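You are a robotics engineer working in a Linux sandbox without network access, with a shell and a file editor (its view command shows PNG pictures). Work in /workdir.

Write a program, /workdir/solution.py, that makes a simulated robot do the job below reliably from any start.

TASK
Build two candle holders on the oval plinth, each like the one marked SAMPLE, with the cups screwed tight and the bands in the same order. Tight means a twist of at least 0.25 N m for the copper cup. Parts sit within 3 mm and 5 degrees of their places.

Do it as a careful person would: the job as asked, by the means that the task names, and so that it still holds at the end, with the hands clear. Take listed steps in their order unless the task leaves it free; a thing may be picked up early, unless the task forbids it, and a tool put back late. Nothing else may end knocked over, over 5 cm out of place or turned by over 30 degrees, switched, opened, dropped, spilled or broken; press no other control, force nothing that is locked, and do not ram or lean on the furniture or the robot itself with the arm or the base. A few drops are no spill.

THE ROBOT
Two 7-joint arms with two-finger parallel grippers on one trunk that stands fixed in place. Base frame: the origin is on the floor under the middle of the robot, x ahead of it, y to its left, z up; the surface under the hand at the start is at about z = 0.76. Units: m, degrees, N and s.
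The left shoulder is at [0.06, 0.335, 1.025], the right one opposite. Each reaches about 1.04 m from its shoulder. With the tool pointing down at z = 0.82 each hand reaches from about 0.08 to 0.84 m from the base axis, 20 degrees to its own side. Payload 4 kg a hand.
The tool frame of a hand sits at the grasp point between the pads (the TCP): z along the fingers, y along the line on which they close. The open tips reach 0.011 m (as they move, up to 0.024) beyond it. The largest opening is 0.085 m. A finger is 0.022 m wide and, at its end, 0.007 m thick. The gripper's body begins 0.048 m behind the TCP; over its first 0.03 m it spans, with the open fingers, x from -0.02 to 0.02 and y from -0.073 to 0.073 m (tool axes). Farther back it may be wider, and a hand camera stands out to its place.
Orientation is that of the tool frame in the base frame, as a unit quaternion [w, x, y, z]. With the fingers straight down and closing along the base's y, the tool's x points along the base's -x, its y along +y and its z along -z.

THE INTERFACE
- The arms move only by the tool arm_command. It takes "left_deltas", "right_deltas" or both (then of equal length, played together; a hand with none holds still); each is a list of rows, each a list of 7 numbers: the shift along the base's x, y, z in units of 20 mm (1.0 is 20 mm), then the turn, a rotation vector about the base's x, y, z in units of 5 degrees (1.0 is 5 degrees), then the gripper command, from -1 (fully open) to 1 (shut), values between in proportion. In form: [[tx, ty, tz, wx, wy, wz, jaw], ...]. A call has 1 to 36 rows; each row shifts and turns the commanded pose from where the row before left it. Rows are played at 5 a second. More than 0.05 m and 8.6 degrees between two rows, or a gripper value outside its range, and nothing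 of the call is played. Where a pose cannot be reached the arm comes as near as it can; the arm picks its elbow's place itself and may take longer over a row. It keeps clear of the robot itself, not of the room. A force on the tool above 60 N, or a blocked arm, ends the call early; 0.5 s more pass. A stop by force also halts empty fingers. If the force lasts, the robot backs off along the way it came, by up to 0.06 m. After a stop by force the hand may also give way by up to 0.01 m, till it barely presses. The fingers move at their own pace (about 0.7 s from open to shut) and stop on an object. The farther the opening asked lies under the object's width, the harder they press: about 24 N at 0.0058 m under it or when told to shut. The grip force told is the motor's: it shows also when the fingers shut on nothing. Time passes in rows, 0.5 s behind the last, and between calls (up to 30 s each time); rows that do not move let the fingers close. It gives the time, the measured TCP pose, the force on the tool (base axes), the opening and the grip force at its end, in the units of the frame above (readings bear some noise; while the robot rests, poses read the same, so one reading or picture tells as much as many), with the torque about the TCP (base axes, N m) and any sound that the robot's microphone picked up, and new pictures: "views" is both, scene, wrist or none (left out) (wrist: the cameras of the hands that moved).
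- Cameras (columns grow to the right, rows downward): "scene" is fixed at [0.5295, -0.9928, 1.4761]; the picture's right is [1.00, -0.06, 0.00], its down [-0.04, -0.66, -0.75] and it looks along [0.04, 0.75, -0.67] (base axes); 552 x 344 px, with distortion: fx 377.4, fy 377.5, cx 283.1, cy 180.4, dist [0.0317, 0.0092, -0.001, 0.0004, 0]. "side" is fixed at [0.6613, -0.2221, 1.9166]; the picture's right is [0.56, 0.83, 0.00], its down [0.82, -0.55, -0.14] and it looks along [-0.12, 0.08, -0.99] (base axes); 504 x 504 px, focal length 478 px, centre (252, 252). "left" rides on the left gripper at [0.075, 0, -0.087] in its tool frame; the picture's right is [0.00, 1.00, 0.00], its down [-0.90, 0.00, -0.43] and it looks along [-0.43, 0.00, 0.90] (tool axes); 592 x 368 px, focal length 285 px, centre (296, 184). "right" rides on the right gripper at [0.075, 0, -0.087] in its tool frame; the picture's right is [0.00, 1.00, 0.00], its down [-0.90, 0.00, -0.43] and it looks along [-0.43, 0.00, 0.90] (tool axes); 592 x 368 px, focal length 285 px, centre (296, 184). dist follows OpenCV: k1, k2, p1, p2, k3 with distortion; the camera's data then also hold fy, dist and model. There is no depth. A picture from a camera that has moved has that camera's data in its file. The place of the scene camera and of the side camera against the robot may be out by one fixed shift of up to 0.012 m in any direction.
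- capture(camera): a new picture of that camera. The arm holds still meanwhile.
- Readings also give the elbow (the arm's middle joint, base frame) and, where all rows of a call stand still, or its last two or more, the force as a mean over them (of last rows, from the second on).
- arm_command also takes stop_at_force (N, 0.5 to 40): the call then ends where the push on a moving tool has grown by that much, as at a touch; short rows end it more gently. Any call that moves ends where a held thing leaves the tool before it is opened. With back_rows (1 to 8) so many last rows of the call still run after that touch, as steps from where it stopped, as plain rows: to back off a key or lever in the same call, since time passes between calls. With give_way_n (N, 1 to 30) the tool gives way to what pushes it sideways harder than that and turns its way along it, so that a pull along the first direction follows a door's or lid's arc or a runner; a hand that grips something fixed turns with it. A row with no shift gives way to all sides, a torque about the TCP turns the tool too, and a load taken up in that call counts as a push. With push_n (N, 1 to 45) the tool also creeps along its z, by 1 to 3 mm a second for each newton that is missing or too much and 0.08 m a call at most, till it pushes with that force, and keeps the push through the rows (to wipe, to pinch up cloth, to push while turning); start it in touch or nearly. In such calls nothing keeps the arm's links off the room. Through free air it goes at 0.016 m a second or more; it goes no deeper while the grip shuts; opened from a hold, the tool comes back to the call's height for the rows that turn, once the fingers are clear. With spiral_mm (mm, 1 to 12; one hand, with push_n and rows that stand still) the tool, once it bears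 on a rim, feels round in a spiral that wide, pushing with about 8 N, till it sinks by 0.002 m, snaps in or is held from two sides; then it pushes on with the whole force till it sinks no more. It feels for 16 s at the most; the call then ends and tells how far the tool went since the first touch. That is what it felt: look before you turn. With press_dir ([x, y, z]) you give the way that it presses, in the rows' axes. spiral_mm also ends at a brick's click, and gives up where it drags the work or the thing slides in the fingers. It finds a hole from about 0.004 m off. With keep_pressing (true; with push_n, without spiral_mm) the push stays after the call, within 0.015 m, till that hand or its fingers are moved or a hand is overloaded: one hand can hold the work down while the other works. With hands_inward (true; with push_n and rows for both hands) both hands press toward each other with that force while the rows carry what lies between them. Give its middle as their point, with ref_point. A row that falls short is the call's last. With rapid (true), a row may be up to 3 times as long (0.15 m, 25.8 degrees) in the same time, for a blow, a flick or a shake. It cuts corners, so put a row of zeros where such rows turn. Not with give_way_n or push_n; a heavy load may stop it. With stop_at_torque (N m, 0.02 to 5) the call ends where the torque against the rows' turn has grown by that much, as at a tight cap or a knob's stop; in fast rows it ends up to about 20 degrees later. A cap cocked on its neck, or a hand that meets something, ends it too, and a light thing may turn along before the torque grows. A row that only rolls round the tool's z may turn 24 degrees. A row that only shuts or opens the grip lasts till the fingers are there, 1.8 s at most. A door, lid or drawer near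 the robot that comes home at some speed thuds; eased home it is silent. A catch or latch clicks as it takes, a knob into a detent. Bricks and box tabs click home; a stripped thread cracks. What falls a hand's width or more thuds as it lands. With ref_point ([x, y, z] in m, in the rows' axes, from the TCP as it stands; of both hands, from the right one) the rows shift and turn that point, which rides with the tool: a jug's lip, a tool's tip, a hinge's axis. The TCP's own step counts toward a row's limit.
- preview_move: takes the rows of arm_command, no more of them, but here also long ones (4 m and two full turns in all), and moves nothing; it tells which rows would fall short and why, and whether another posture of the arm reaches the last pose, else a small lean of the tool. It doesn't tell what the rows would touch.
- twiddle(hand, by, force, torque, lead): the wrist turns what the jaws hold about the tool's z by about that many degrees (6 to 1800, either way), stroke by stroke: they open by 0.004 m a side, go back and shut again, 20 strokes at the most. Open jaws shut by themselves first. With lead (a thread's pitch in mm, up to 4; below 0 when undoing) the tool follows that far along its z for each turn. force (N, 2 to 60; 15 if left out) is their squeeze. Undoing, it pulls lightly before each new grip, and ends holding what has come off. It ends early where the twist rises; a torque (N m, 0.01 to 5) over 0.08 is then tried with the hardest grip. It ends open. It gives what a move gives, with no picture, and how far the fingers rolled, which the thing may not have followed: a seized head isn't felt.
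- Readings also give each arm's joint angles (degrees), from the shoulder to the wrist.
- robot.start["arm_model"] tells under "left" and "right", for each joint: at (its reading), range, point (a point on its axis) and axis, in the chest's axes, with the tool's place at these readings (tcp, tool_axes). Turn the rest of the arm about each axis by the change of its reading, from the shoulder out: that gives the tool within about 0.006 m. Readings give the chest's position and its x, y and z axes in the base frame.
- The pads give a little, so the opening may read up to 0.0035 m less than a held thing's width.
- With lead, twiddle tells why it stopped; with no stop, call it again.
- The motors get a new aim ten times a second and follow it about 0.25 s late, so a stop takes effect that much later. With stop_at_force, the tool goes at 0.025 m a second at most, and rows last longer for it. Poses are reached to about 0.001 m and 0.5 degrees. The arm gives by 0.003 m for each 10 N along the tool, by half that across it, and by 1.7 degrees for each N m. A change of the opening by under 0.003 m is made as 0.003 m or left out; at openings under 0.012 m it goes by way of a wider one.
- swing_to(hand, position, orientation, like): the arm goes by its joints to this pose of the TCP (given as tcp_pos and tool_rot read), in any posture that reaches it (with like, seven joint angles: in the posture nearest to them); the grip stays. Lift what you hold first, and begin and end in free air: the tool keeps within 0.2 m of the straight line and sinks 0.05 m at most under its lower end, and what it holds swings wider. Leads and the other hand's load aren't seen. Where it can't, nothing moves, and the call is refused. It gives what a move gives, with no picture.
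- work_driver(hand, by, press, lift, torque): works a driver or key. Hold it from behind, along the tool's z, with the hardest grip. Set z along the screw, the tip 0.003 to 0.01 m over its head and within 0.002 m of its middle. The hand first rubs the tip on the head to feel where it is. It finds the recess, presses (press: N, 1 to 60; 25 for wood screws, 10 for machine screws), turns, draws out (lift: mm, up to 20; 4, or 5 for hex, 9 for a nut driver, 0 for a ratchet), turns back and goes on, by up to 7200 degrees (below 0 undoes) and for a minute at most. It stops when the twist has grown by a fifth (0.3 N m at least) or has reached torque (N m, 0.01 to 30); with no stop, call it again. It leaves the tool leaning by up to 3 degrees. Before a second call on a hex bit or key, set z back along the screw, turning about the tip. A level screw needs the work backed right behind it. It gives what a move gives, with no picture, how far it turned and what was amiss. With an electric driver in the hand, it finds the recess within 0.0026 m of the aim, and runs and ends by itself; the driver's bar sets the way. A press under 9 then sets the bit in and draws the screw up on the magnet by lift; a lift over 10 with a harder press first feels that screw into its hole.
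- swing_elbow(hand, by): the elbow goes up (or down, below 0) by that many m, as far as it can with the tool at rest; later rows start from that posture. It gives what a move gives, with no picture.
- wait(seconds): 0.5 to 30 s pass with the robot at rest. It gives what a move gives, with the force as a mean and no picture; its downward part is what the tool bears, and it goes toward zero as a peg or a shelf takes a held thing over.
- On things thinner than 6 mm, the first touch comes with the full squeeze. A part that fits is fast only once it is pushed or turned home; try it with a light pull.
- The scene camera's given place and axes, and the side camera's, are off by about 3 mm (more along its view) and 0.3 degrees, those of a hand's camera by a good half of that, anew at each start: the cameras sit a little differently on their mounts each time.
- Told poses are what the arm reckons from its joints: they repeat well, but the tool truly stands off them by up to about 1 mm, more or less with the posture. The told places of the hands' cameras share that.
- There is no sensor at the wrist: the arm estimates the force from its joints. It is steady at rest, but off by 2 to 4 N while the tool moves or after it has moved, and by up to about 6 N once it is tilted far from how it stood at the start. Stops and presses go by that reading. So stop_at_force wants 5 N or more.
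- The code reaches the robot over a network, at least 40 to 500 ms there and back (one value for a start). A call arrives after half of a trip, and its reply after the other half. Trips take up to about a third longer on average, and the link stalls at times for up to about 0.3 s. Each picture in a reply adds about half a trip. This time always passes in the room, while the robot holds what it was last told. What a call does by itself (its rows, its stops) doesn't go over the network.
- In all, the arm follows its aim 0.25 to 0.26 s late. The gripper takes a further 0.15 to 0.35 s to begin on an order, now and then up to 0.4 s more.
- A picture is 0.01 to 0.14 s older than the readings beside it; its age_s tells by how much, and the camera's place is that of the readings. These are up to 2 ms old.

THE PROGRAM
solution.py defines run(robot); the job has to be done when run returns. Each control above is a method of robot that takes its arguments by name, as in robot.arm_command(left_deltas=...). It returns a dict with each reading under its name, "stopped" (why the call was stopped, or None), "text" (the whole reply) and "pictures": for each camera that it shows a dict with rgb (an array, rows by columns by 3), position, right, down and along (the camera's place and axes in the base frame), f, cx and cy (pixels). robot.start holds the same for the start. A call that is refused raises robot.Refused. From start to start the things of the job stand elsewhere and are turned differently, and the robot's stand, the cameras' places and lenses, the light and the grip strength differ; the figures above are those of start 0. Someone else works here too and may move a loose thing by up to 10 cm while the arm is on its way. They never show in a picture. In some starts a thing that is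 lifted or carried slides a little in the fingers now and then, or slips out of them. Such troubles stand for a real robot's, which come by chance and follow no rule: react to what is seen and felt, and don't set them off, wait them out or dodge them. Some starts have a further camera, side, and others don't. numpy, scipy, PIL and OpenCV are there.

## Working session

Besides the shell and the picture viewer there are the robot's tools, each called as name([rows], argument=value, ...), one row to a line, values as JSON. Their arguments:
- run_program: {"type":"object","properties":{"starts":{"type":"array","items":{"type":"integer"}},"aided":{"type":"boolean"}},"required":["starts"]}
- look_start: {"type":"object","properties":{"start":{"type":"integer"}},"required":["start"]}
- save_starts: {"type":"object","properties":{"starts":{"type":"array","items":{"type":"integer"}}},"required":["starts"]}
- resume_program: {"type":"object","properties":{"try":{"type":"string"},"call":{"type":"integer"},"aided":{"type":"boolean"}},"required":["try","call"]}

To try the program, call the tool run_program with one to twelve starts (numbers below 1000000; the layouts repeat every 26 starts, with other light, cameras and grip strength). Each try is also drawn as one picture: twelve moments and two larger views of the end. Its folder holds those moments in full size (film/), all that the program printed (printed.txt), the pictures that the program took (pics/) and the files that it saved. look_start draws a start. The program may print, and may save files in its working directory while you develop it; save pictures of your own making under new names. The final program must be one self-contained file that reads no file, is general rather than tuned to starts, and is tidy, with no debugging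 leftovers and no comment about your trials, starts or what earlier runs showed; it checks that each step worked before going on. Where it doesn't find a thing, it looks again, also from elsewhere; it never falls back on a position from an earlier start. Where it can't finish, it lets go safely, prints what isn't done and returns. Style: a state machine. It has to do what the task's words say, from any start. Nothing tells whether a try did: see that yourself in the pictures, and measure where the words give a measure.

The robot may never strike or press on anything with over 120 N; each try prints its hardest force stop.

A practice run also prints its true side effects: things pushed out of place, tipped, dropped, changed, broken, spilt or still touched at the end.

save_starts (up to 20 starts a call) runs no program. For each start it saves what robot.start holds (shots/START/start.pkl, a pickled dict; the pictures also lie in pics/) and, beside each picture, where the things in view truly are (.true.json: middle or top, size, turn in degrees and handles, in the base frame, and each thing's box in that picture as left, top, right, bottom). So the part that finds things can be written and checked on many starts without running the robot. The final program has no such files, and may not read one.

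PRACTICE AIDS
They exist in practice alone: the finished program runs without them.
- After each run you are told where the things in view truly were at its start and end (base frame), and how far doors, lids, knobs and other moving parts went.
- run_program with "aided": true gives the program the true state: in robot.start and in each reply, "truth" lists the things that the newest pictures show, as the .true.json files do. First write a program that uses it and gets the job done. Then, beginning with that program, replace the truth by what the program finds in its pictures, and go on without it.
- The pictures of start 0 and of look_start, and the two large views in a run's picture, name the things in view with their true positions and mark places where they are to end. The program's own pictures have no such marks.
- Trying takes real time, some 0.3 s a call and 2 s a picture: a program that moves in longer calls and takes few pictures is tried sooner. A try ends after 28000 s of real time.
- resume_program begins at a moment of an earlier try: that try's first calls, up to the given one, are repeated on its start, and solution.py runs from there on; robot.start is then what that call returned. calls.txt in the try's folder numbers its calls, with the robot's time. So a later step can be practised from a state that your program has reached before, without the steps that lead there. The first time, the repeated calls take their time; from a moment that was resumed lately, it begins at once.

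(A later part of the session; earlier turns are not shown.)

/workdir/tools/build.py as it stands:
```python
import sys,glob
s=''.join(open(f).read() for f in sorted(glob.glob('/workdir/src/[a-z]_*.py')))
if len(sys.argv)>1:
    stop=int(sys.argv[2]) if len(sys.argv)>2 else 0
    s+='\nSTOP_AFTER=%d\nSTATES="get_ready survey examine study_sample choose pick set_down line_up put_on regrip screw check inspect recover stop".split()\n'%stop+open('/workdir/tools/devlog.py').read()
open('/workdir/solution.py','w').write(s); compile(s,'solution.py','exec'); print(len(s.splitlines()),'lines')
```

```bash
cd /workdir && cat src/a_geometry.py src/b_shapes.py src/c_view.py src/d_calibrate.py
```

```text
import copy
from itertools import islice

import cv2
import numpy as np
from scipy import ndimage
from scipy.spatial.transform import Rotation

X, Y, Z = np.eye(3)
TABLE = 0.76


# ---------------------------------------------------------------- geometry

def turn(axis, degrees):
    return Rotation.from_rotvec(np.asarray(axis, float) * degrees, degrees=True).as_matrix()


def unit(v):
    return v / np.maximum(np.linalg.norm(v, axis=-1, keepdims=True), 1e-12)


def heading(v):
    return float(np.degrees(np.arctan2(v[1], v[0])))


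def level(degrees):
    """The level unit vector with this heading."""
    return np.array([np.cos(np.radians(degrees)), np.sin(np.radians(degrees)), 0])


def apart(a, b):
    """Distance between two points, seen from above."""
    return float(np.hypot(a[0] - b[0], a[1] - b[1]))


def angle(a, b):
    return float(np.degrees(np.arccos(np.clip(unit(a) @ unit(b), -1, 1))))


def swing(a, b):
    """The smallest rotation that takes direction a to direction b."""
    axis = np.cross(a, b)
    return turn(unit(axis) if np.linalg.norm(axis) > 1e-9 else X, angle(a, b))


def lattice(reach, n, dimensions):
    """Points on a grid of n a side in the first axes, around zero."""
    axes = [np.linspace(-reach, reach, n)] * dimensions + [[0.0]] * (3 - dimensions)
    return np.stack(np.meshgrid(*axes), -1).reshape(-1, 3)


def circle(z, radius, n=24):
    """Points round the z axis; mm in, m out."""
    a = (np.arange(n) + 0.5) * 2 * np.pi / n
    return np.column_stack([radius * np.cos(a), radius * np.sin(a), np.full(n, z)]) / 1000


def ramp(value, zero, one):
    return np.clip((value - zero) / (one - zero), 0, 1)


def last_of(entry):
    return entry[-1]


class Pose:
    """A rigid frame: origin p and axes R."""

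    def __init__(self, p=(0, 0, 0), R=np.eye(3)):
        self.p, self.R = np.array(p, float), np.array(R, float)

    def __mul__(self, other):
        return Pose(self.p + self.R @ other.p, self.R @ other.R)

    def inverse(self):
        return Pose(-self.R.T @ self.p, self.R.T)

    def apply(self, points):
        return np.asarray(points) @ self.R.T + self.p

    def shifted(self, by):
        return Pose(self.p + by, self.R)

    def turned(self, R, pivot):
        return Pose(pivot + R @ (self.p - pivot), R @ self.R)

    def distance(self, other):
        """The distance and the angle between the two poses."""
        spin = Rotation.from_matrix(self.R.T @ other.R).magnitude()
        return float(np.linalg.norm(self.p - other.p)), float(np.degrees(spin))

    @property
    def axis(self):
        return self.R[:, 2]


# ---------------------------------------------------------------- shapes of the parts (mm)

class Piece:
    """A convex turned body: a profile of (z, radius), a bore (radius, from z), a stretch and a place along x."""

    def __init__(self, profile, bore=(0, 0), stretch=0.0, x=0.0):
        self.z, self.r = np.array(profile, float).T / 1000
        self.bore, self.stretch, self.x = np.array(bore) / 1000, stretch / 1000, x / 1000
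        self.cloud = np.vstack([self.ring(z, r) for z, r in profile])

    def ring(self, z, radius):
        points = circle(z, radius, 48)
        return points + (self.x + self.stretch * np.sign(points[:, :1])) * X

    def contains(self, points, skin):
        z = points[..., 2]
        rho = np.hypot(np.maximum(np.abs(points[..., 0] - self.x) - self.stretch, 0), points[..., 1])
        solid = (z > self.z[0] + skin) & (z < self.z[-1] - skin) & (rho < np.interp(z, self.z, self.r) - skin)
        return solid & ~((rho < self.bore[0] + skin) & (z > self.bore[1] - skin)) if self.bore[0] else solid


class Shape:
    """A part as pieces and sharp rims (z, radius) of its first piece; the origin is the middle of its underside.

    Extras take up room but have no edges that a picture can be trusted to show.
    """

    RAY = np.concatenate([np.arange(1, 21) * 0.002, 0.04 + np.arange(1, 31) * 0.005])

    def __init__(self, pieces, rims, extras=()):
        self.pieces, self.solids = pieces, [*pieces, *extras]
        self.rims = [pieces[0].ring(z, r) for z, r in rims]
        self.cloud = np.vstack([piece.cloud for piece in self.solids])
        self.height = max(piece.z[-1] for piece in pieces)
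        self.radius = self.cloud[:, 1].max()

    def outline(self, view, pose):
        """Visible points on the silhouette and the rims, and their normals in the picture."""
        loops = [pose.apply(rim) for rim in self.rims]
        for piece in self.pieces:
            cloud = pose.apply(piece.cloud)
            loops.append(cloud[cv2.convexHull(view.project(cloud).astype(np.float32), returnPoints=False)[:, 0]])
        points, normals = [], []
        for loop in loops:
            loop = np.vstack([loop, loop[:1]])
            steps = np.diff(view.project(loop), axis=0)
            run = np.concatenate([[0], np.cumsum(np.linalg.norm(steps, axis=1))])
            at = np.linspace(0, run[-1], int(np.clip(run[-1] / 3, 12, 160)), endpoint=False)
            points.append(np.column_stack([np.interp(at, run, loop[:, k]) for k in range(3)]))
            way = steps[np.clip(np.searchsorted(run, at, "right") - 1, 0, len(steps) - 1)]
            normals.append(unit(way[:, ::-1] * [1, -1]))
        points, normals = np.vstack(points), np.vstack(normals)
        seen = view.shows(points) & ~self.hides(pose, points, view.pose.p, 0.0003)
        return points[seen], normals[seen]

    def hides(self, pose, points, eye, skin):
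        """Which of the points the shape, at this pose and less a skin, hides from the eye."""
        rays = pose.inverse().apply(points[:, None] + unit(eye - points)[:, None] * self.RAY[:, None])
        return np.any([piece.contains(rays, skin).any(axis=1) for piece in self.pieces], axis=0)


def rod(x):
    return Piece([(16, 3), (67, 3)], x=x)


def banded_cup(bands):
    top = 35.5 + 18 * bands
    return Shape([Piece([(top, 24.7), (108, 24.7), (113, 23)]), Piece([(0, 25.6), (2.7, 28.5), (top, 28.5)])],
                 [(113, 23), (113, 19.3), (top, 28.5)])


SHAPES = {
    "band": Shape([Piece([(0, 28.4), (1.3, 29.1), (16.3, 29.1), (17.8, 28.4)], bore=(25.5, 0))],
                  [(17.8, 28.4), (17.8, 25.5), (0, 25.5)]),
    "foot": Shape([Piece([(0, 28.4), (4, 28.3), (8, 27.4), (12, 26), (16, 21), (18.5, 14), (20, 6)])],
                  [(20, 4.5), (0, 28.4), (0, 4.5)]),
    "bead": Shape([Piece([(0, 7.4), (22, 7.4)])], [(22, 7.4), (22, 4.6)], [Piece([(0, 10), (6, 17.2), (16, 17.2), (22, 10)])]),
    "candle": Shape([Piece([(0, 17.2), (37.8, 17.2)])], [(37.8, 17.2), (0, 17.2)], [Piece([(38, 4), (56, 2)])]),
    "cup": banded_cup(0),
    "plinth": Shape([Piece([(0, 42.8), (14.5, 42.8)], stretch=56), rod(-55), rod(55)], [(14.5, 42.8)]),
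    "sample": Shape([Piece([(2.7, 28.5), (108, 28.5)]), Piece([(113, 17.2), (135, 17.2)])], [(36, 28.5), (135, 17.2)],
                    [Piece([(-100, 50), (-42, 50)]), Piece([(0, 30), (113, 30)]), Piece([(135, 4), (153, 4)])]),
}
WICK = Shape([Piece([(38, 2), (43, 3.6), (56, 0.3)])], [])


class Thing:
    """A part in the room; merit tells how well the pictures bear it out."""

    def __init__(self, kind, pose, colour=None, merit=0.0):
        self.kind, self.pose, self.colour, self.merit = kind, pose, colour, merit
        self.shape = SHAPES[kind]

    @property
    def middle(self):
        return self.pose.apply(Z * self.shape.height / 2)

    @property
    def cloud(self):
        return self.pose.apply(self.shape.cloud)

    @property
    def lowest(self):
        return self.cloud[:, 2].min()

    @property
    def tilt(self):
        return angle(self.pose.axis, Z)

    @property
    def upright(self):
        return self.tilt < 8

    @property
    def name(self):
        return f"{self.colour} band" if self.colour else self.kind

    def prisms(self):
        """The room that it takes up, as rows of: both ends of a level line, a radius round it and a top."""
        rows = []
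        for piece in self.shape.solids:
            radius = piece.r.max()
            inset = min(radius, np.ptp(piece.z)) / 2 * np.sin(np.radians(self.tilt))
            a = self.pose.apply([piece.x - piece.stretch, 0, piece.z[0] + inset])
            b = self.pose.apply([piece.x + piece.stretch, 0, piece.z[-1] - inset])
            rows.append([*a[:2], *b[:2], radius, self.pose.apply(piece.cloud)[:, 2].max()])
        return rows


# ---------------------------------------------------------------- pictures and edge fitting

EDGE = 0.025


class View:
    """One picture with the pose of its camera (x right, y down, z along).

    Colours are told against white, the table's colour in this camera.
    """

    def __init__(self, picture, pose, white=(1, 1, 1)):
        self.pose, self.f = pose, picture["f"]
        self.centre = np.array([picture["cx"], picture["cy"]]) - 0.5
        self.rgb = cv2.GaussianBlur(picture["rgb"].astype(np.float32), (0, 0), 0.7)
        self.tone = np.log(self.rgb + 60)
        self.slopes = [cv2.Sobel(self.tone, cv2.CV_32F, *d, scale=1 / 8) for d in ((1, 0), (0, 1))]
        tint = np.log((self.rgb + 10) / (np.float32(white) + 10))
        red, yellow = tint[..., 0] - tint[..., 1], tint[..., 1] - tint[..., 2]
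        light = tint.mean(axis=2)
        self.maps = {
            "light": light,
            "pink": ramp(red - yellow, 0.15, 0.28) * ramp(-yellow, 0.05, 0.13),
            "copper": ramp(red, 0.07, 0.14) * ramp(yellow, -0.04, 0.02),
            "brass": ramp(yellow - red, 0.05, 0.13) * ramp(yellow, 0.03, 0.1),
            "strange": ramp(np.hypot(red, yellow), 0.07, 0.12) * ramp(light, 0.15, 0.05),
            "dark": ramp(light, -0.15, -0.25),
        }
        self.clear = np.zeros(self.rgb.shape[:2], np.uint8)
        self.clear[3:-3, 3:-3] = 1
        self.blockers = []

    def without(self, clouds):
        """The same view with the convex bodies round these point clouds masked out."""
        view = copy.copy(self)
        view.clear = self.clear.copy()
        for cloud in clouds:
            corners = cv2.convexHull(np.round(self.project(cloud)).astype(np.int32))
            cv2.fillConvexPoly(view.clear, corners, 0)
            cv2.polylines(view.clear, [corners], True, 0, 5)
        return view

    def behind(self, things):
        """The same view, blind to what these things hide."""
        view = copy.copy(self)
        view.blockers = things
        return view

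    def softened(self):
        """The same view with wider edges, for a coarse search."""
        view = copy.copy(self)
        view.slopes = [2 * cv2.GaussianBlur(slope, (0, 0), 2) for slope in self.slopes]
        return view

    def project(self, points):
        q = (points - self.pose.p) @ self.pose.R
        return np.clip(q[..., :2] / np.maximum(q[..., 2:], 0.01) * self.f + self.centre, -9999, 9999)

    @staticmethod
    def sample(image, uv):
        if uv.size == 0:
            return np.zeros(uv.shape[:-1] + image.shape[2:], image.dtype)
        grid = uv.reshape(-1, uv.shape[-2], 2).astype(np.float32)
        return cv2.remap(image, grid, None, cv2.INTER_LINEAR).reshape(uv.shape[:-1] + image.shape[2:])

    def shows(self, points):
        seen = self.sample(self.clear, self.project(points)) > 0
        for thing in self.blockers:
            seen[seen] = ~thing.shape.hides(thing.pose, points[seen], self.pose.p, -0.001)
        return seen

    def colour(self, name, points):
        return self.sample(self.maps[name], self.project(points))

    def edges(self, uv, normals):
        """Strength of the edges at these pixels, as far as they run square to the normals."""
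        du, dv = (self.sample(slope, uv) for slope in self.slopes)
        nu, nv = normals[..., :1], normals[..., 1:]
        across, along = (np.linalg.norm(s, axis=-1) for s in (du * nu + dv * nv, dv * nu - du * nv))
        return np.maximum(across - 0.7 * along, 0)

    def nearest_edges(self, points, normals, reach):
        """Offset to the likeliest edge within reach (pixels) of each point, and how far to trust it."""
        offsets = np.arange(-reach - 0.5, reach + 0.75, 0.5)
        strength = self.edges(self.project(points)[:, None] + normals[:, None] * offsets[:, None], normals[:, None])
        before, here, after = strength[:, :-2], strength[:, 1:-1], strength[:, 2:]
        trust = here / (here + EDGE) * ((here >= before) & (here > after))
        best = np.argmax(trust * np.exp(-0.5 * (offsets[1:-1] / (0.7 * reach)) ** 2), axis=1)
        a, b, c, trust = (m[np.arange(len(points)), best] for m in (before, here, after, trust))
        return offsets[1:-1][best] + np.clip(0.25 * (a - c) / np.minimum(a - 2 * b + c, -1e-9), -0.5, 0.5), trust

    def jacobian(self, points, normals, pivot):
        """Pixels along the normals for each metre of shift and radian of turn about the pivot."""
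        q = (points - self.pose.p) @ self.pose.R
        pull = np.column_stack([normals, -(normals * q[:, :2]).sum(axis=1) / q[:, 2]]) * self.f / q[:, 2:]
        pull = pull @ self.pose.R.T
        return np.hstack([pull, np.cross(points - pivot, pull)])


def search(shape, views, poses, shifts):
    """Of these poses, each with each shift, the one whose outline lies best on edges."""
    scores = np.zeros((len(poses), len(shifts)))
    for score, pose in zip(scores, poses):
        count = 20
        for view in views:
            points, normals = shape.outline(view, pose)
            strength = view.edges(view.project(points + shifts[:, None]), normals)
            score += (strength / (strength + 2 * EDGE)).sum(axis=1)
            count += len(points)
        score /= count
    which, shift = np.unravel_index(np.argmax(scores), scores.shape)
    return poses[which].shifted(shifts[shift])


def fit(shape, views, pose, slack, axes=np.eye(3), reaches=(3, 2, 2, 2)):
    """Move the pose till the shape's outline lies on edges.

    slack is how far it may plausibly go along the axes (mm) and about them (degrees).
    Returns the pose and the share of the outline that edges bear out.
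    """
    freedom = np.kron(np.diag([0.001, np.pi / 180]), axes) * slack
    moved, support = np.zeros(6), 0.0
    for reach in reaches:
        pivot = pose.apply(Z * shape.height / 2)
        rows, gaps, trusts = [], [], []
        for view in views:
            points, normals = shape.outline(view, pose)
            gap, trust = view.nearest_edges(points, normals, reach)
            rows.append(view.jacobian(points, normals, pivot) @ freedom)
            gaps.append(gap)
            trusts.append(trust)
        rows, gaps, trusts = np.vstack(rows), np.concatenate(gaps), np.concatenate(trusts)
        if len(gaps) < 12:
            return pose, 0.0
        step = np.zeros(6)
        for scale in (reach, 0.5 * reach, 0.3 * reach, 0.3 * reach):
            weights = trusts ** 2 / (1 + ((gaps - rows @ step) / scale) ** 2) ** 2
            step = np.linalg.solve(rows.T @ (rows * weights[:, None]) + np.eye(6), rows.T @ (weights * gaps) - moved)
        moved += step
        support = float(np.mean(np.minimum(2 * trusts, 1) ** 2 * np.exp(-0.5 * (gaps - rows @ step) ** 2)))
        shift, spin = np.split(freedom @ step, 2)
        pose = pose.turned(Rotation.from_rotvec(spin).as_matrix(), pivot).shifted(shift)
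    return pose, support


# ---------------------------------------------------------------- the hand camera's true place

MOUNT = Pose([0.075, 0, -0.087], turn(Y, -25.5) @ turn(Z, 90))

# Edges of an open finger's pad in the tool frame (mm): from, to, the way to the brighter side.
PAD_EDGES = [((11, 43.9, -24), (11, 43.9, 4), Y), ((11, 49.05, -24), (11, 49.05, -6), -Y),
             ((-10.8, 42.5, -22), (-10.8, 42.5, 4), -X), ((-6, 42.5, 11), (6, 42.5, 11), Z),
             ((11, 43, 7.45), (11, 47, 7.45), Z)]


def find_mount(pictures):
    """The camera's pose in the tool frame, from where these pictures show the open fingers."""
    view = View(pictures[0], MOUNT)
    greys = [cv2.GaussianBlur(picture["rgb"].mean(axis=2, dtype=np.float32), (0, 0), 0.8) for picture in pictures]
    points, normals = [], []
    for first, last, bright in PAD_EDGES:
        for mirror in ([1, 1, 1], [1, -1, 1]):
            line = np.linspace(first, last, 12) * mirror / 1000
            uv = view.project(line)
            normal = unit(uv[-1] - uv[0])[::-1] * [1, -1]
            points += list(line)
            normals += [normal * np.sign((view.project(line[0] + bright * mirror / 1000) - uv[0]) @ normal)] * 12
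    shift = np.zeros(3)
    for reach, n, width in ((0.008, 21, 2), (0.001, 11, 1), (0.0002, 7, 1)):
        shifts = shift + lattice(reach, n, 3)
        uv, step = view.project(np.array(points) + shifts[:, None]), width * np.array(normals)
        rises = np.hstack([view.sample(grey, uv + step) - view.sample(grey, uv - step) for grey in greys])
        shift = shifts[np.argmax((np.sign(rises) * np.sqrt(np.abs(rises))).sum(axis=1))]
    return MOUNT.shifted(-shift)
```

```bash
cd /workdir && cat src/f_hand.py src/g_room.py; cat tools/devlog.py
```

```text
# ---------------------------------------------------------------- the hands

OPEN = 0.085
AT_EASE = [-24, 16, 0, 85, 0, 79, 0]


class Trouble(Exception):
    """A step didn't work."""


def tip_reach(gap):
    """How far the finger tips stand beyond the TCP at this opening."""
    return float(np.sqrt(0.0572 ** 2 - (gap / 2 - 0.005) ** 2) - 0.0332)


def slab(xs, corners, spacing):
    """Points along a closed line of (y, z) corners, at each of these x; mm in, m out."""
    corners = np.array(corners, float)
    line = np.vstack([np.linspace(a, b, int(np.linalg.norm(b - a) / spacing) + 1, endpoint=False)
                      for a, b in zip(corners, np.roll(corners, -1, axis=0))])
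    return np.vstack([np.column_stack([np.full(len(line), x), line]) for x in xs]) / 1000


def finger_links(gap):
    """The links of both fingers in the tool frame, each as a cloud of points."""
    g, t = gap * 500, tip_reach(gap) * 1000
    links = [(11, [(g, t), (g + 7, t), (g + 7, t - 37.5), (g, t - 37.5)]),
             (7, [(g + 7, t - 11), (g + 13, t - 12), (g + 14, t - 38)]),
             (13, [(g + 2, t - 38), (g + 14, t - 39), (g + 33, t - 50), (g + 33, t - 70), (g + 2, t - 48)]),
             (19.5, [(g, t - 44), (g + 12, t - 50), (20, -80), (6, -76)])]
    return [slab((-width, 0, width), corners, 9) * [1, side, 1] for width, corners in links for side in (1, -1)]


BODY = np.vstack([slab((55, 70, 85, 100), [(-24, -70), (24, -70), (24, -115), (-24, -115)], 20),
                  slab((-58, -45), [(-30, -85), (30, -85), (30, -115), (-30, -115)], 20),
                  slab((60, 80), [(-47, -135), (47, -135), (47, -160), (-47, -160)], 20),
                  circle(-68, 20, 8), *[circle(z, 48, 14) for z in range(-70, -360, -25)]])


def hand_cloud(gap):
    return np.vstack([*finger_links(gap), BODY])


class Hand:
    """One arm. A tool pose is made of a place, a direction and a roll; roll 0 has the camera facing outward."""

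    def __init__(self, robot, name, readings):
        self.robot, self.name, self.readings = robot, name, readings
        self.side = 1 if name == "left" else -1
        self.shoulder = np.array([0.06, 0.335 * self.side, 1.025])
        self.rest = self.frame(np.array([0.45, 0.5 * self.side, 1.06]), -Z, 0)
        self.opening = OPEN
        self.creep = 0.0
        self.mount = self.white = None
        self.mishaps = []

    def read(self, what):
        return self.readings[f"{self.name}_{what}"]

    @property
    def pose(self):
        return Pose(self.read("tcp_pos"), Rotation.from_quat(np.roll(self.read("tool_rot"), -1)).as_matrix())

    @property
    def gap(self):
        return self.read("finger_gap")

    @property
    def contorted(self):
        """Whether the elbow has swung far out or the wrist has flipped over."""
        joints = self.read("joint angles")
        return abs(joints[2]) > 70 or abs(joints[4]) > 80 or joints[5] < 5

    def outward(self, p):
        return heading(p - self.shoulder)

    def frame(self, p, along, roll):
        return Pose(p, swing(-Z, along) @ turn(Z, self.outward(p) - self.side * roll) @ np.diag([1.0, -1, -1]))

    def roll(self, pose):
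        yaw = heading(swing(pose.axis, -Z) @ pose.R[:, 0])
        return (self.side * (self.outward(pose.p) - yaw) + 145) % 360 - 145

    def wrist(self, pose):
        return pose.p - 0.3095 * pose.axis - self.shoulder

    def within_reach(self, pose):
        """The pose, leaning outward where the arm is too short for it as it is."""
        for _ in range(30):
            if np.linalg.norm(self.wrist(pose)) > 0.724:
                pose = pose.turned(turn(level(self.outward(pose.p) - 90), 1), pose.p)
        return pose

    def strain(self, pose):
        """How near its limits the arm is at this pose: 0 at ease, up to 1, and endless beyond them."""
        upper, lower, wrist = 0.4208, 0.3143, self.wrist(pose)
        span = np.linalg.norm(wrist)
        if not 0.3 < span < 0.718 or wrist[0] < 0.18:
            return np.inf
        bend = np.arccos((span ** 2 + lower ** 2 - upper ** 2) / (2 * span * lower))
        forearm = np.cos(bend) * wrist / span - np.sin(bend) * unit(Z - wrist * wrist[2] / span ** 2)
        flex = angle(forearm, pose.axis)
        return max(ramp(span, 0.68, 0.718), ramp(flex, 95, 112), ramp(flex, 35, 10)) if flex < 112 else np.inf

    def shuns(self, pose):
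        """Whether something has lately gone wrong with the hand at about this pose."""
        return any(shift < 0.1 and spin < 35 for shift, spin in map(pose.distance, self.mishaps))

    def between(self, start, end, step=0.04, degrees=7.5):
        """Poses from start (left out) to end, rolling the way that the wrist's range allows."""
        rolls = self.roll(start), self.roll(end)
        spin = rolls[1] - rolls[0] + self.side * (self.outward(start.p) - self.outward(end.p))
        n = int(np.ceil(max(np.linalg.norm(end.p - start.p) / step,
                            np.hypot(spin, angle(start.axis, end.axis)) / degrees, 1)))
        return [self.frame(start.p + t * (end.p - start.p), unit(start.axis + t * (end.axis - start.axis)),
                           rolls[0] + t * (rolls[1] - rolls[0])) for t in np.arange(1, n + 1) / n]

    def rows(self, poses, split=True):
        rows, last = [], self.pose.shifted(-self.creep * Z)
        for pose in poses:
            shift = pose.p - last.p
            spin = Rotation.from_matrix(pose.R @ last.R.T).as_rotvec(degrees=True)
            n = int(max(np.linalg.norm(shift) / 0.049, np.linalg.norm(spin) / 8.5)) + 1 if split else 1
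            rows += [[*map(float, shift / 0.02 / n), *map(float, spin / 5 / n), self.jaw]] * n
            last = pose
        return rows

    @property
    def jaw(self):
        return float(1 - 2 * self.opening / OPEN)

    def can_follow(self, stations):
        """Whether the robot says that the arm gets through these poses."""
        poses = [pose for a, b in zip([self.pose, *stations], stations) for pose in self.between(a, b, 0.5, 60)]
        try:
            reply = self.robot.preview_move(**{f"{self.name}_deltas": self.rows(poses, split=False)[:36]})
        except self.robot.Refused:
            return True
        return "fall short" not in reply["text"]

    def play(self, poses, rest=0, look=False, **options):
        """Run through the poses, then stand still for some rows. Returns whether nothing stopped the arm."""
        rows = self.rows(poses) + [[0.0] * 6 + [self.jaw]] * (rest + look)
        self.creep *= not poses
        while rows:
            chunk, rows = rows[:36], rows[36:]
            views = "wrist" if look and not rows else "none"
            self.readings.update(self.robot.arm_command(**{f"{self.name}_deltas": chunk}, views=views, **options))
            if self.readings["stopped"]:
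                return False
        return True

    def go(self, poses, look=False):
        """Run through poses in free air."""
        for way in (poses, poses[-1:]):
            if not self.play(way, look=look):
                raise Trouble(f"the {self.name} arm was stopped: {self.readings['stopped']}")
            shift, spin = self.pose.distance(poses[-1])
            if shift < 0.005 and spin < 4:
                return
            if shift > 0.02 or spin > 10:
                break
        raise Trouble(f"the {self.name} arm fell short")

    def settle(self, pose):
        """Go to a pose close by, and take out what error is left."""
        self.go(self.between(self.pose, pose, 0.012))
        shift, spin = self.pose.distance(pose)
        if shift > 0.0002 or spin > 0.2:
            self.go([pose])

    def relax(self):
        """Swing from free air to the rest pose, where the arm's posture is far from the one at ease."""
        orientation = np.roll(Rotation.from_matrix(self.rest.R).as_quat(), 1).tolist()
        for _ in range(4):
            if np.abs(np.subtract(self.read("joint angles"), AT_EASE)).max() < 35:
                return
            try:
                self.readings.update(self.robot.swing_to(hand=self.name, position=self.rest.p.tolist(),
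                                                         orientation=orientation, like=AT_EASE))
            except self.robot.Refused:
                self.play([self.pose.shifted(0.03 * Z)])

    def feel(self, pose, step, look=False):
        """Go straight to the pose, but stop at a touch. Returns how much of the way is left."""
        left = np.inf
        while not self.play(self.between(self.pose, pose, step), look=look, stop_at_force=7):
            before, left = left, np.linalg.norm(self.pose.p - pose.p)
            if before - left < 0.002 or left < 0.002 or "force" not in self.readings["stopped"]:
                break
        return float(np.linalg.norm(self.pose.p - pose.p))

    def press(self, poses, push, **options):
        """Run through the poses while pushing down, which leaves the arm's aim lower than the hand."""
        free = self.play(poses, push_n=push, press_dir=[0, 0, -1], **options)
        self.creep = 0.0007 * push * free
        return free

    def set_opening(self, opening):
        self.opening = opening
        self.play([], rest=1)

    def shot(self):
        return self.readings["pictures"][self.name], self.pose, self.gap

    def view(self, shot=None):
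        picture, tool, gap = shot or self.shot()
        return View(picture, tool * self.mount, self.white).without([tool.apply(link) for link in finger_links(gap)])

    def calibrate(self, pictures):
        self.mount = find_mount(pictures)
        self.white = np.median([picture["rgb"][:220:3, ::3] for picture in pictures], axis=(0, 1, 2))


# ---------------------------------------------------------------- keeping clear

def offsets(points, prisms):
    """How far each point is beside and above each prism."""
    start, way = prisms[:, :2], prisms[:, 2:4] - prisms[:, :2]
    flat = points[:, None, :2] - start
    along = np.clip((flat * way).sum(axis=2) / np.maximum((way * way).sum(axis=1), 1e-9), 0, 1)
    return np.linalg.norm(flat - along[..., None] * way, axis=2) - prisms[:, 4], points[:, 2:] - prisms[:, 5]


class Room:
    """Upright prisms on the table that a hand and its load keep clear of."""

    def __init__(self, things, extra=()):
        self.prisms = np.array([*(row for thing in things for row in thing.prisms()), *extra]).reshape(-1, 6)

    def near(self, points, margin):
        """Offsets between those points and prisms that may come within the margin of each other."""
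        points = points[points[:, 2] < self.prisms[:, 5].max(initial=0) + margin]
        if not len(points):
            return np.zeros((2, 0))
        low, high = points[:, :2].min(axis=0) - margin, points[:, :2].max(axis=0) + margin
        ends, radius = self.prisms[:, :4].reshape(-1, 2, 2), self.prisms[:, 4:5]
        close = np.all((ends.max(axis=1) + radius > low) & (ends.min(axis=1) - radius < high), axis=1)
        return offsets(points, self.prisms[close])

    def clearance(self, points, most=0.02):
        beside, above = self.near(points, most)
        return float(np.hypot(np.maximum(beside, 0), np.maximum(above, 0)).min(initial=most))

    def distance(self, point):
        """How much bare table there is round the point, up to 0.08."""
        return self.clearance(np.array([[*point[:2], TABLE]]), 0.08)

    def lift(self, points, margin):
        """How far the points must rise to clear everything by the margin."""
        beside, above = self.near(points, margin)
        return float(max((margin - above[beside < margin]).max(initial=0), TABLE + margin - points[:, 2].min()))

    def route(self, hand, start, goal, cloud, margin, cruise):
        """Poses that lead over everything, at least cruise over the table, to the goal or as far above it as is clear."""
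        poses = [start, *hand.between(start, goal, 0.018)]
        base = min(start.p[2], goal.p[2])
        poses = [pose.shifted(Z * (base - pose.p[2])) for pose in poses]
        clouds = [pose.apply(cloud) for pose in poses]
        lifts = np.array([self.lift(points, margin) for points in clouds])
        last = max(lifts[-1], goal.p[2] - base)
        if len(poses) > 3:
            lifts = np.maximum(lifts, [TABLE + cruise - points[:, 2].min() for points in clouds])
        lifts = ndimage.maximum_filter1d(lifts, 3)
        lifts[0], lifts[-1] = max(lifts[0], start.p[2] - base), max(lifts[-1], last)
        index = np.arange(len(poses))
        lifts = (lifts - 0.02 * np.abs(index[:, None] - index)).max(axis=1)
        across = [pose.shifted(Z * lift) for pose, lift in zip(poses, lifts)]
        up, down = hand.between(start, across[0], 0.015), hand.between(across[-1], poses[-1].shifted(Z * last), 0.015)
        return [hand.within_reach(pose) for pose in (*up, *across, *down)]


# ================= DEV ONLY =================
import pickle as _pk, time as _time
np.set_printoptions(precision=4,suppress=True,linewidth=200)
_LOG=[]; _CTX={'state':'','call':0,'job':None}
def _p(*a):
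    with open('trace.txt','a') as f: print(*a,file=f)
class _Robot:
    def __init__(s,r): s._r=r; s.start=r.start; s.Refused=r.Refused
    def __getattr__(s,n):
        f=getattr(s._r,n)
        def g(**k):
            _CTX['call']+=1; rep=f(**k)
            h='left' if 'left_deltas' in k else 'right'
            if n=='arm_command':
                rows=k[h+'_deltas']; o={a:b for a,b in k.items() if 'deltas' not in a and b!='none'}
                _p('   #%d t=%.0f %s n=%d'%(_CTX['call'],rep['time'],h[0],len(rows)),o or '','p',rep[h+'_tcp_pos'],'F',rep[h+'_force'],'T',rep[h+'_torque'],'gap',rep[h+'_finger_gap'],'q',[round(q) for q in rep[h+'_joint angles']],(rep['stopped'] or '')[10:75],[ (a,str(b)[:150]) for a,b in rep.items() if 'sound' in a or 'reach' in a or 'heard' in a] or '')
                for P in rep.get('pictures',{}).values(): P['call']=_CTX['call']
                if rep.get('pictures'): _LOG.append(dict(what='pic',call=_CTX['call']))
                if rep.get('truth') and rep.get('pictures'): _LOG.append(dict(what='truth',call=_CTX['call'],truth=rep['truth']))
            else: _p('   #%d'%_CTX['call'],n,rep['text'][:200] if n=='preview_move' else (k.get('hand'),rep.get(k.get('hand','')+'_joint angles'),rep['stopped']))
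            return rep
        return g
_vi=View.__init__
def _vinit(s,picture,pose,white=(1,1,1)):
    _vi(s,picture,pose,white); s.call=picture.get('call'); s.white=white
View.__init__=_vinit
_hv=Hand.view
def _hview(s,shot=None):
    v=_hv(s,shot); pic,tool,gap=shot or s.shot()
    _LOG.append(dict(what='view',call=v.call,hand=s.name,state=_CTX['state'],cam=(v.pose.p,v.pose.R),tool=(tool.p,tool.R),gap=gap,white=s.white,f=pic['f'],cx=pic['cx'],cy=pic['cy'])); return v
Hand.view=_hview
_fit=fit
def fit(shape,views,pose,slack,*a,**k):
    r=_fit(shape,views,pose,slack,*a,**k)
    import sys
    fr=sys._getframe(1); who=fr.f_code.co_name; 
    if who=='verify': who=fr.f_back.f_code.co_name
    if who not in ('<listcomp>','find_parts','find_plinth','find_sample'):
        kind=([n for n,v in SHAPES.items() if v is shape] or ['cup%d'%round((shape.pieces[0].z[0]-0.0355)/0.018)])[0]
        _LOG.append(dict(what='fit',who=who,kind=kind,calls=[v.call for v in views],start=(pose.p,pose.R),pose=(r[0].p,r[0].R),support=r[1],slack=slack,blockers=[(t.kind,t.pose.p,t.pose.R) for t in views[0].blockers]))
        _p('   fit',who,kind,'p',r[0].p,'moved',np.round((r[0].p-pose.p)*1000,1),'tilt %.1f'%angle(r[0].axis,Z),'sup %.2f'%r[1])
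    return r
def _wrap(name):
    f=getattr(Job,name)
    def g(self):
        _CTX['state']=name; t0=_time.process_time()
        _p('==',name,(self.step.name,self.step.rod) if self.step else '')
        try: r=f(self)
        except Exception as e: _p('!!',name,repr(e)); raise
        finally: _pk.dump(_LOG,open('log.pkl','wb'))
        if name=='survey': _p('  parts',[(t.name,np.round(t.middle[:2],3).tolist(),round(t.merit,2),'' if t.upright else 'L') for t in self.parts],'plinth',self.plinth and (self.plinth.pose.p,round(heading(self.plinth.pose.R[:,0]),1),round(self.plinth.merit,2)),'sample',self.sample and (self.sample.pose.p,round(self.sample.merit,2)))
        if name=='choose' and r in (self.pick,self.regrip):
            m=self.move; _p('  move',m.hand.name,m.thing.name,m.start.p,'->',m.end.p,'tilt %.0f'%(angle(m.grip.axis,-Z)*np.sign(m.grip.axis[0]+1e-6)),'rolls %.0f %.0f'%(m.hand.roll(m.start*m.grip),m.hand.roll(m.end*m.grip)),'cost %.2f'%m.cost,m.sweep,'cpu %.1f'%(_time.process_time()-t0))
        if STOP_AFTER and sum(s.done for s in self.steps)>=STOP_AFTER and name=='check': return self.stop
        return r
    g.__name__=name; setattr(Job,name,g)
for _n in STATES: 
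    if hasattr(Job,_n): _wrap(_n)
Job.report=lambda self: print('left:',[s.name for s in self.todo][:1],len(self.todo),'troubles',self.troubles)
def run(robot):
    Job(_Robot(robot)).run()
```

```bash
cd /workdir && python3 tools/build.py dev && cp -r src /tmp/src_027 && grep -c DROPS solution.py
```

```text
1843 lines
0
```

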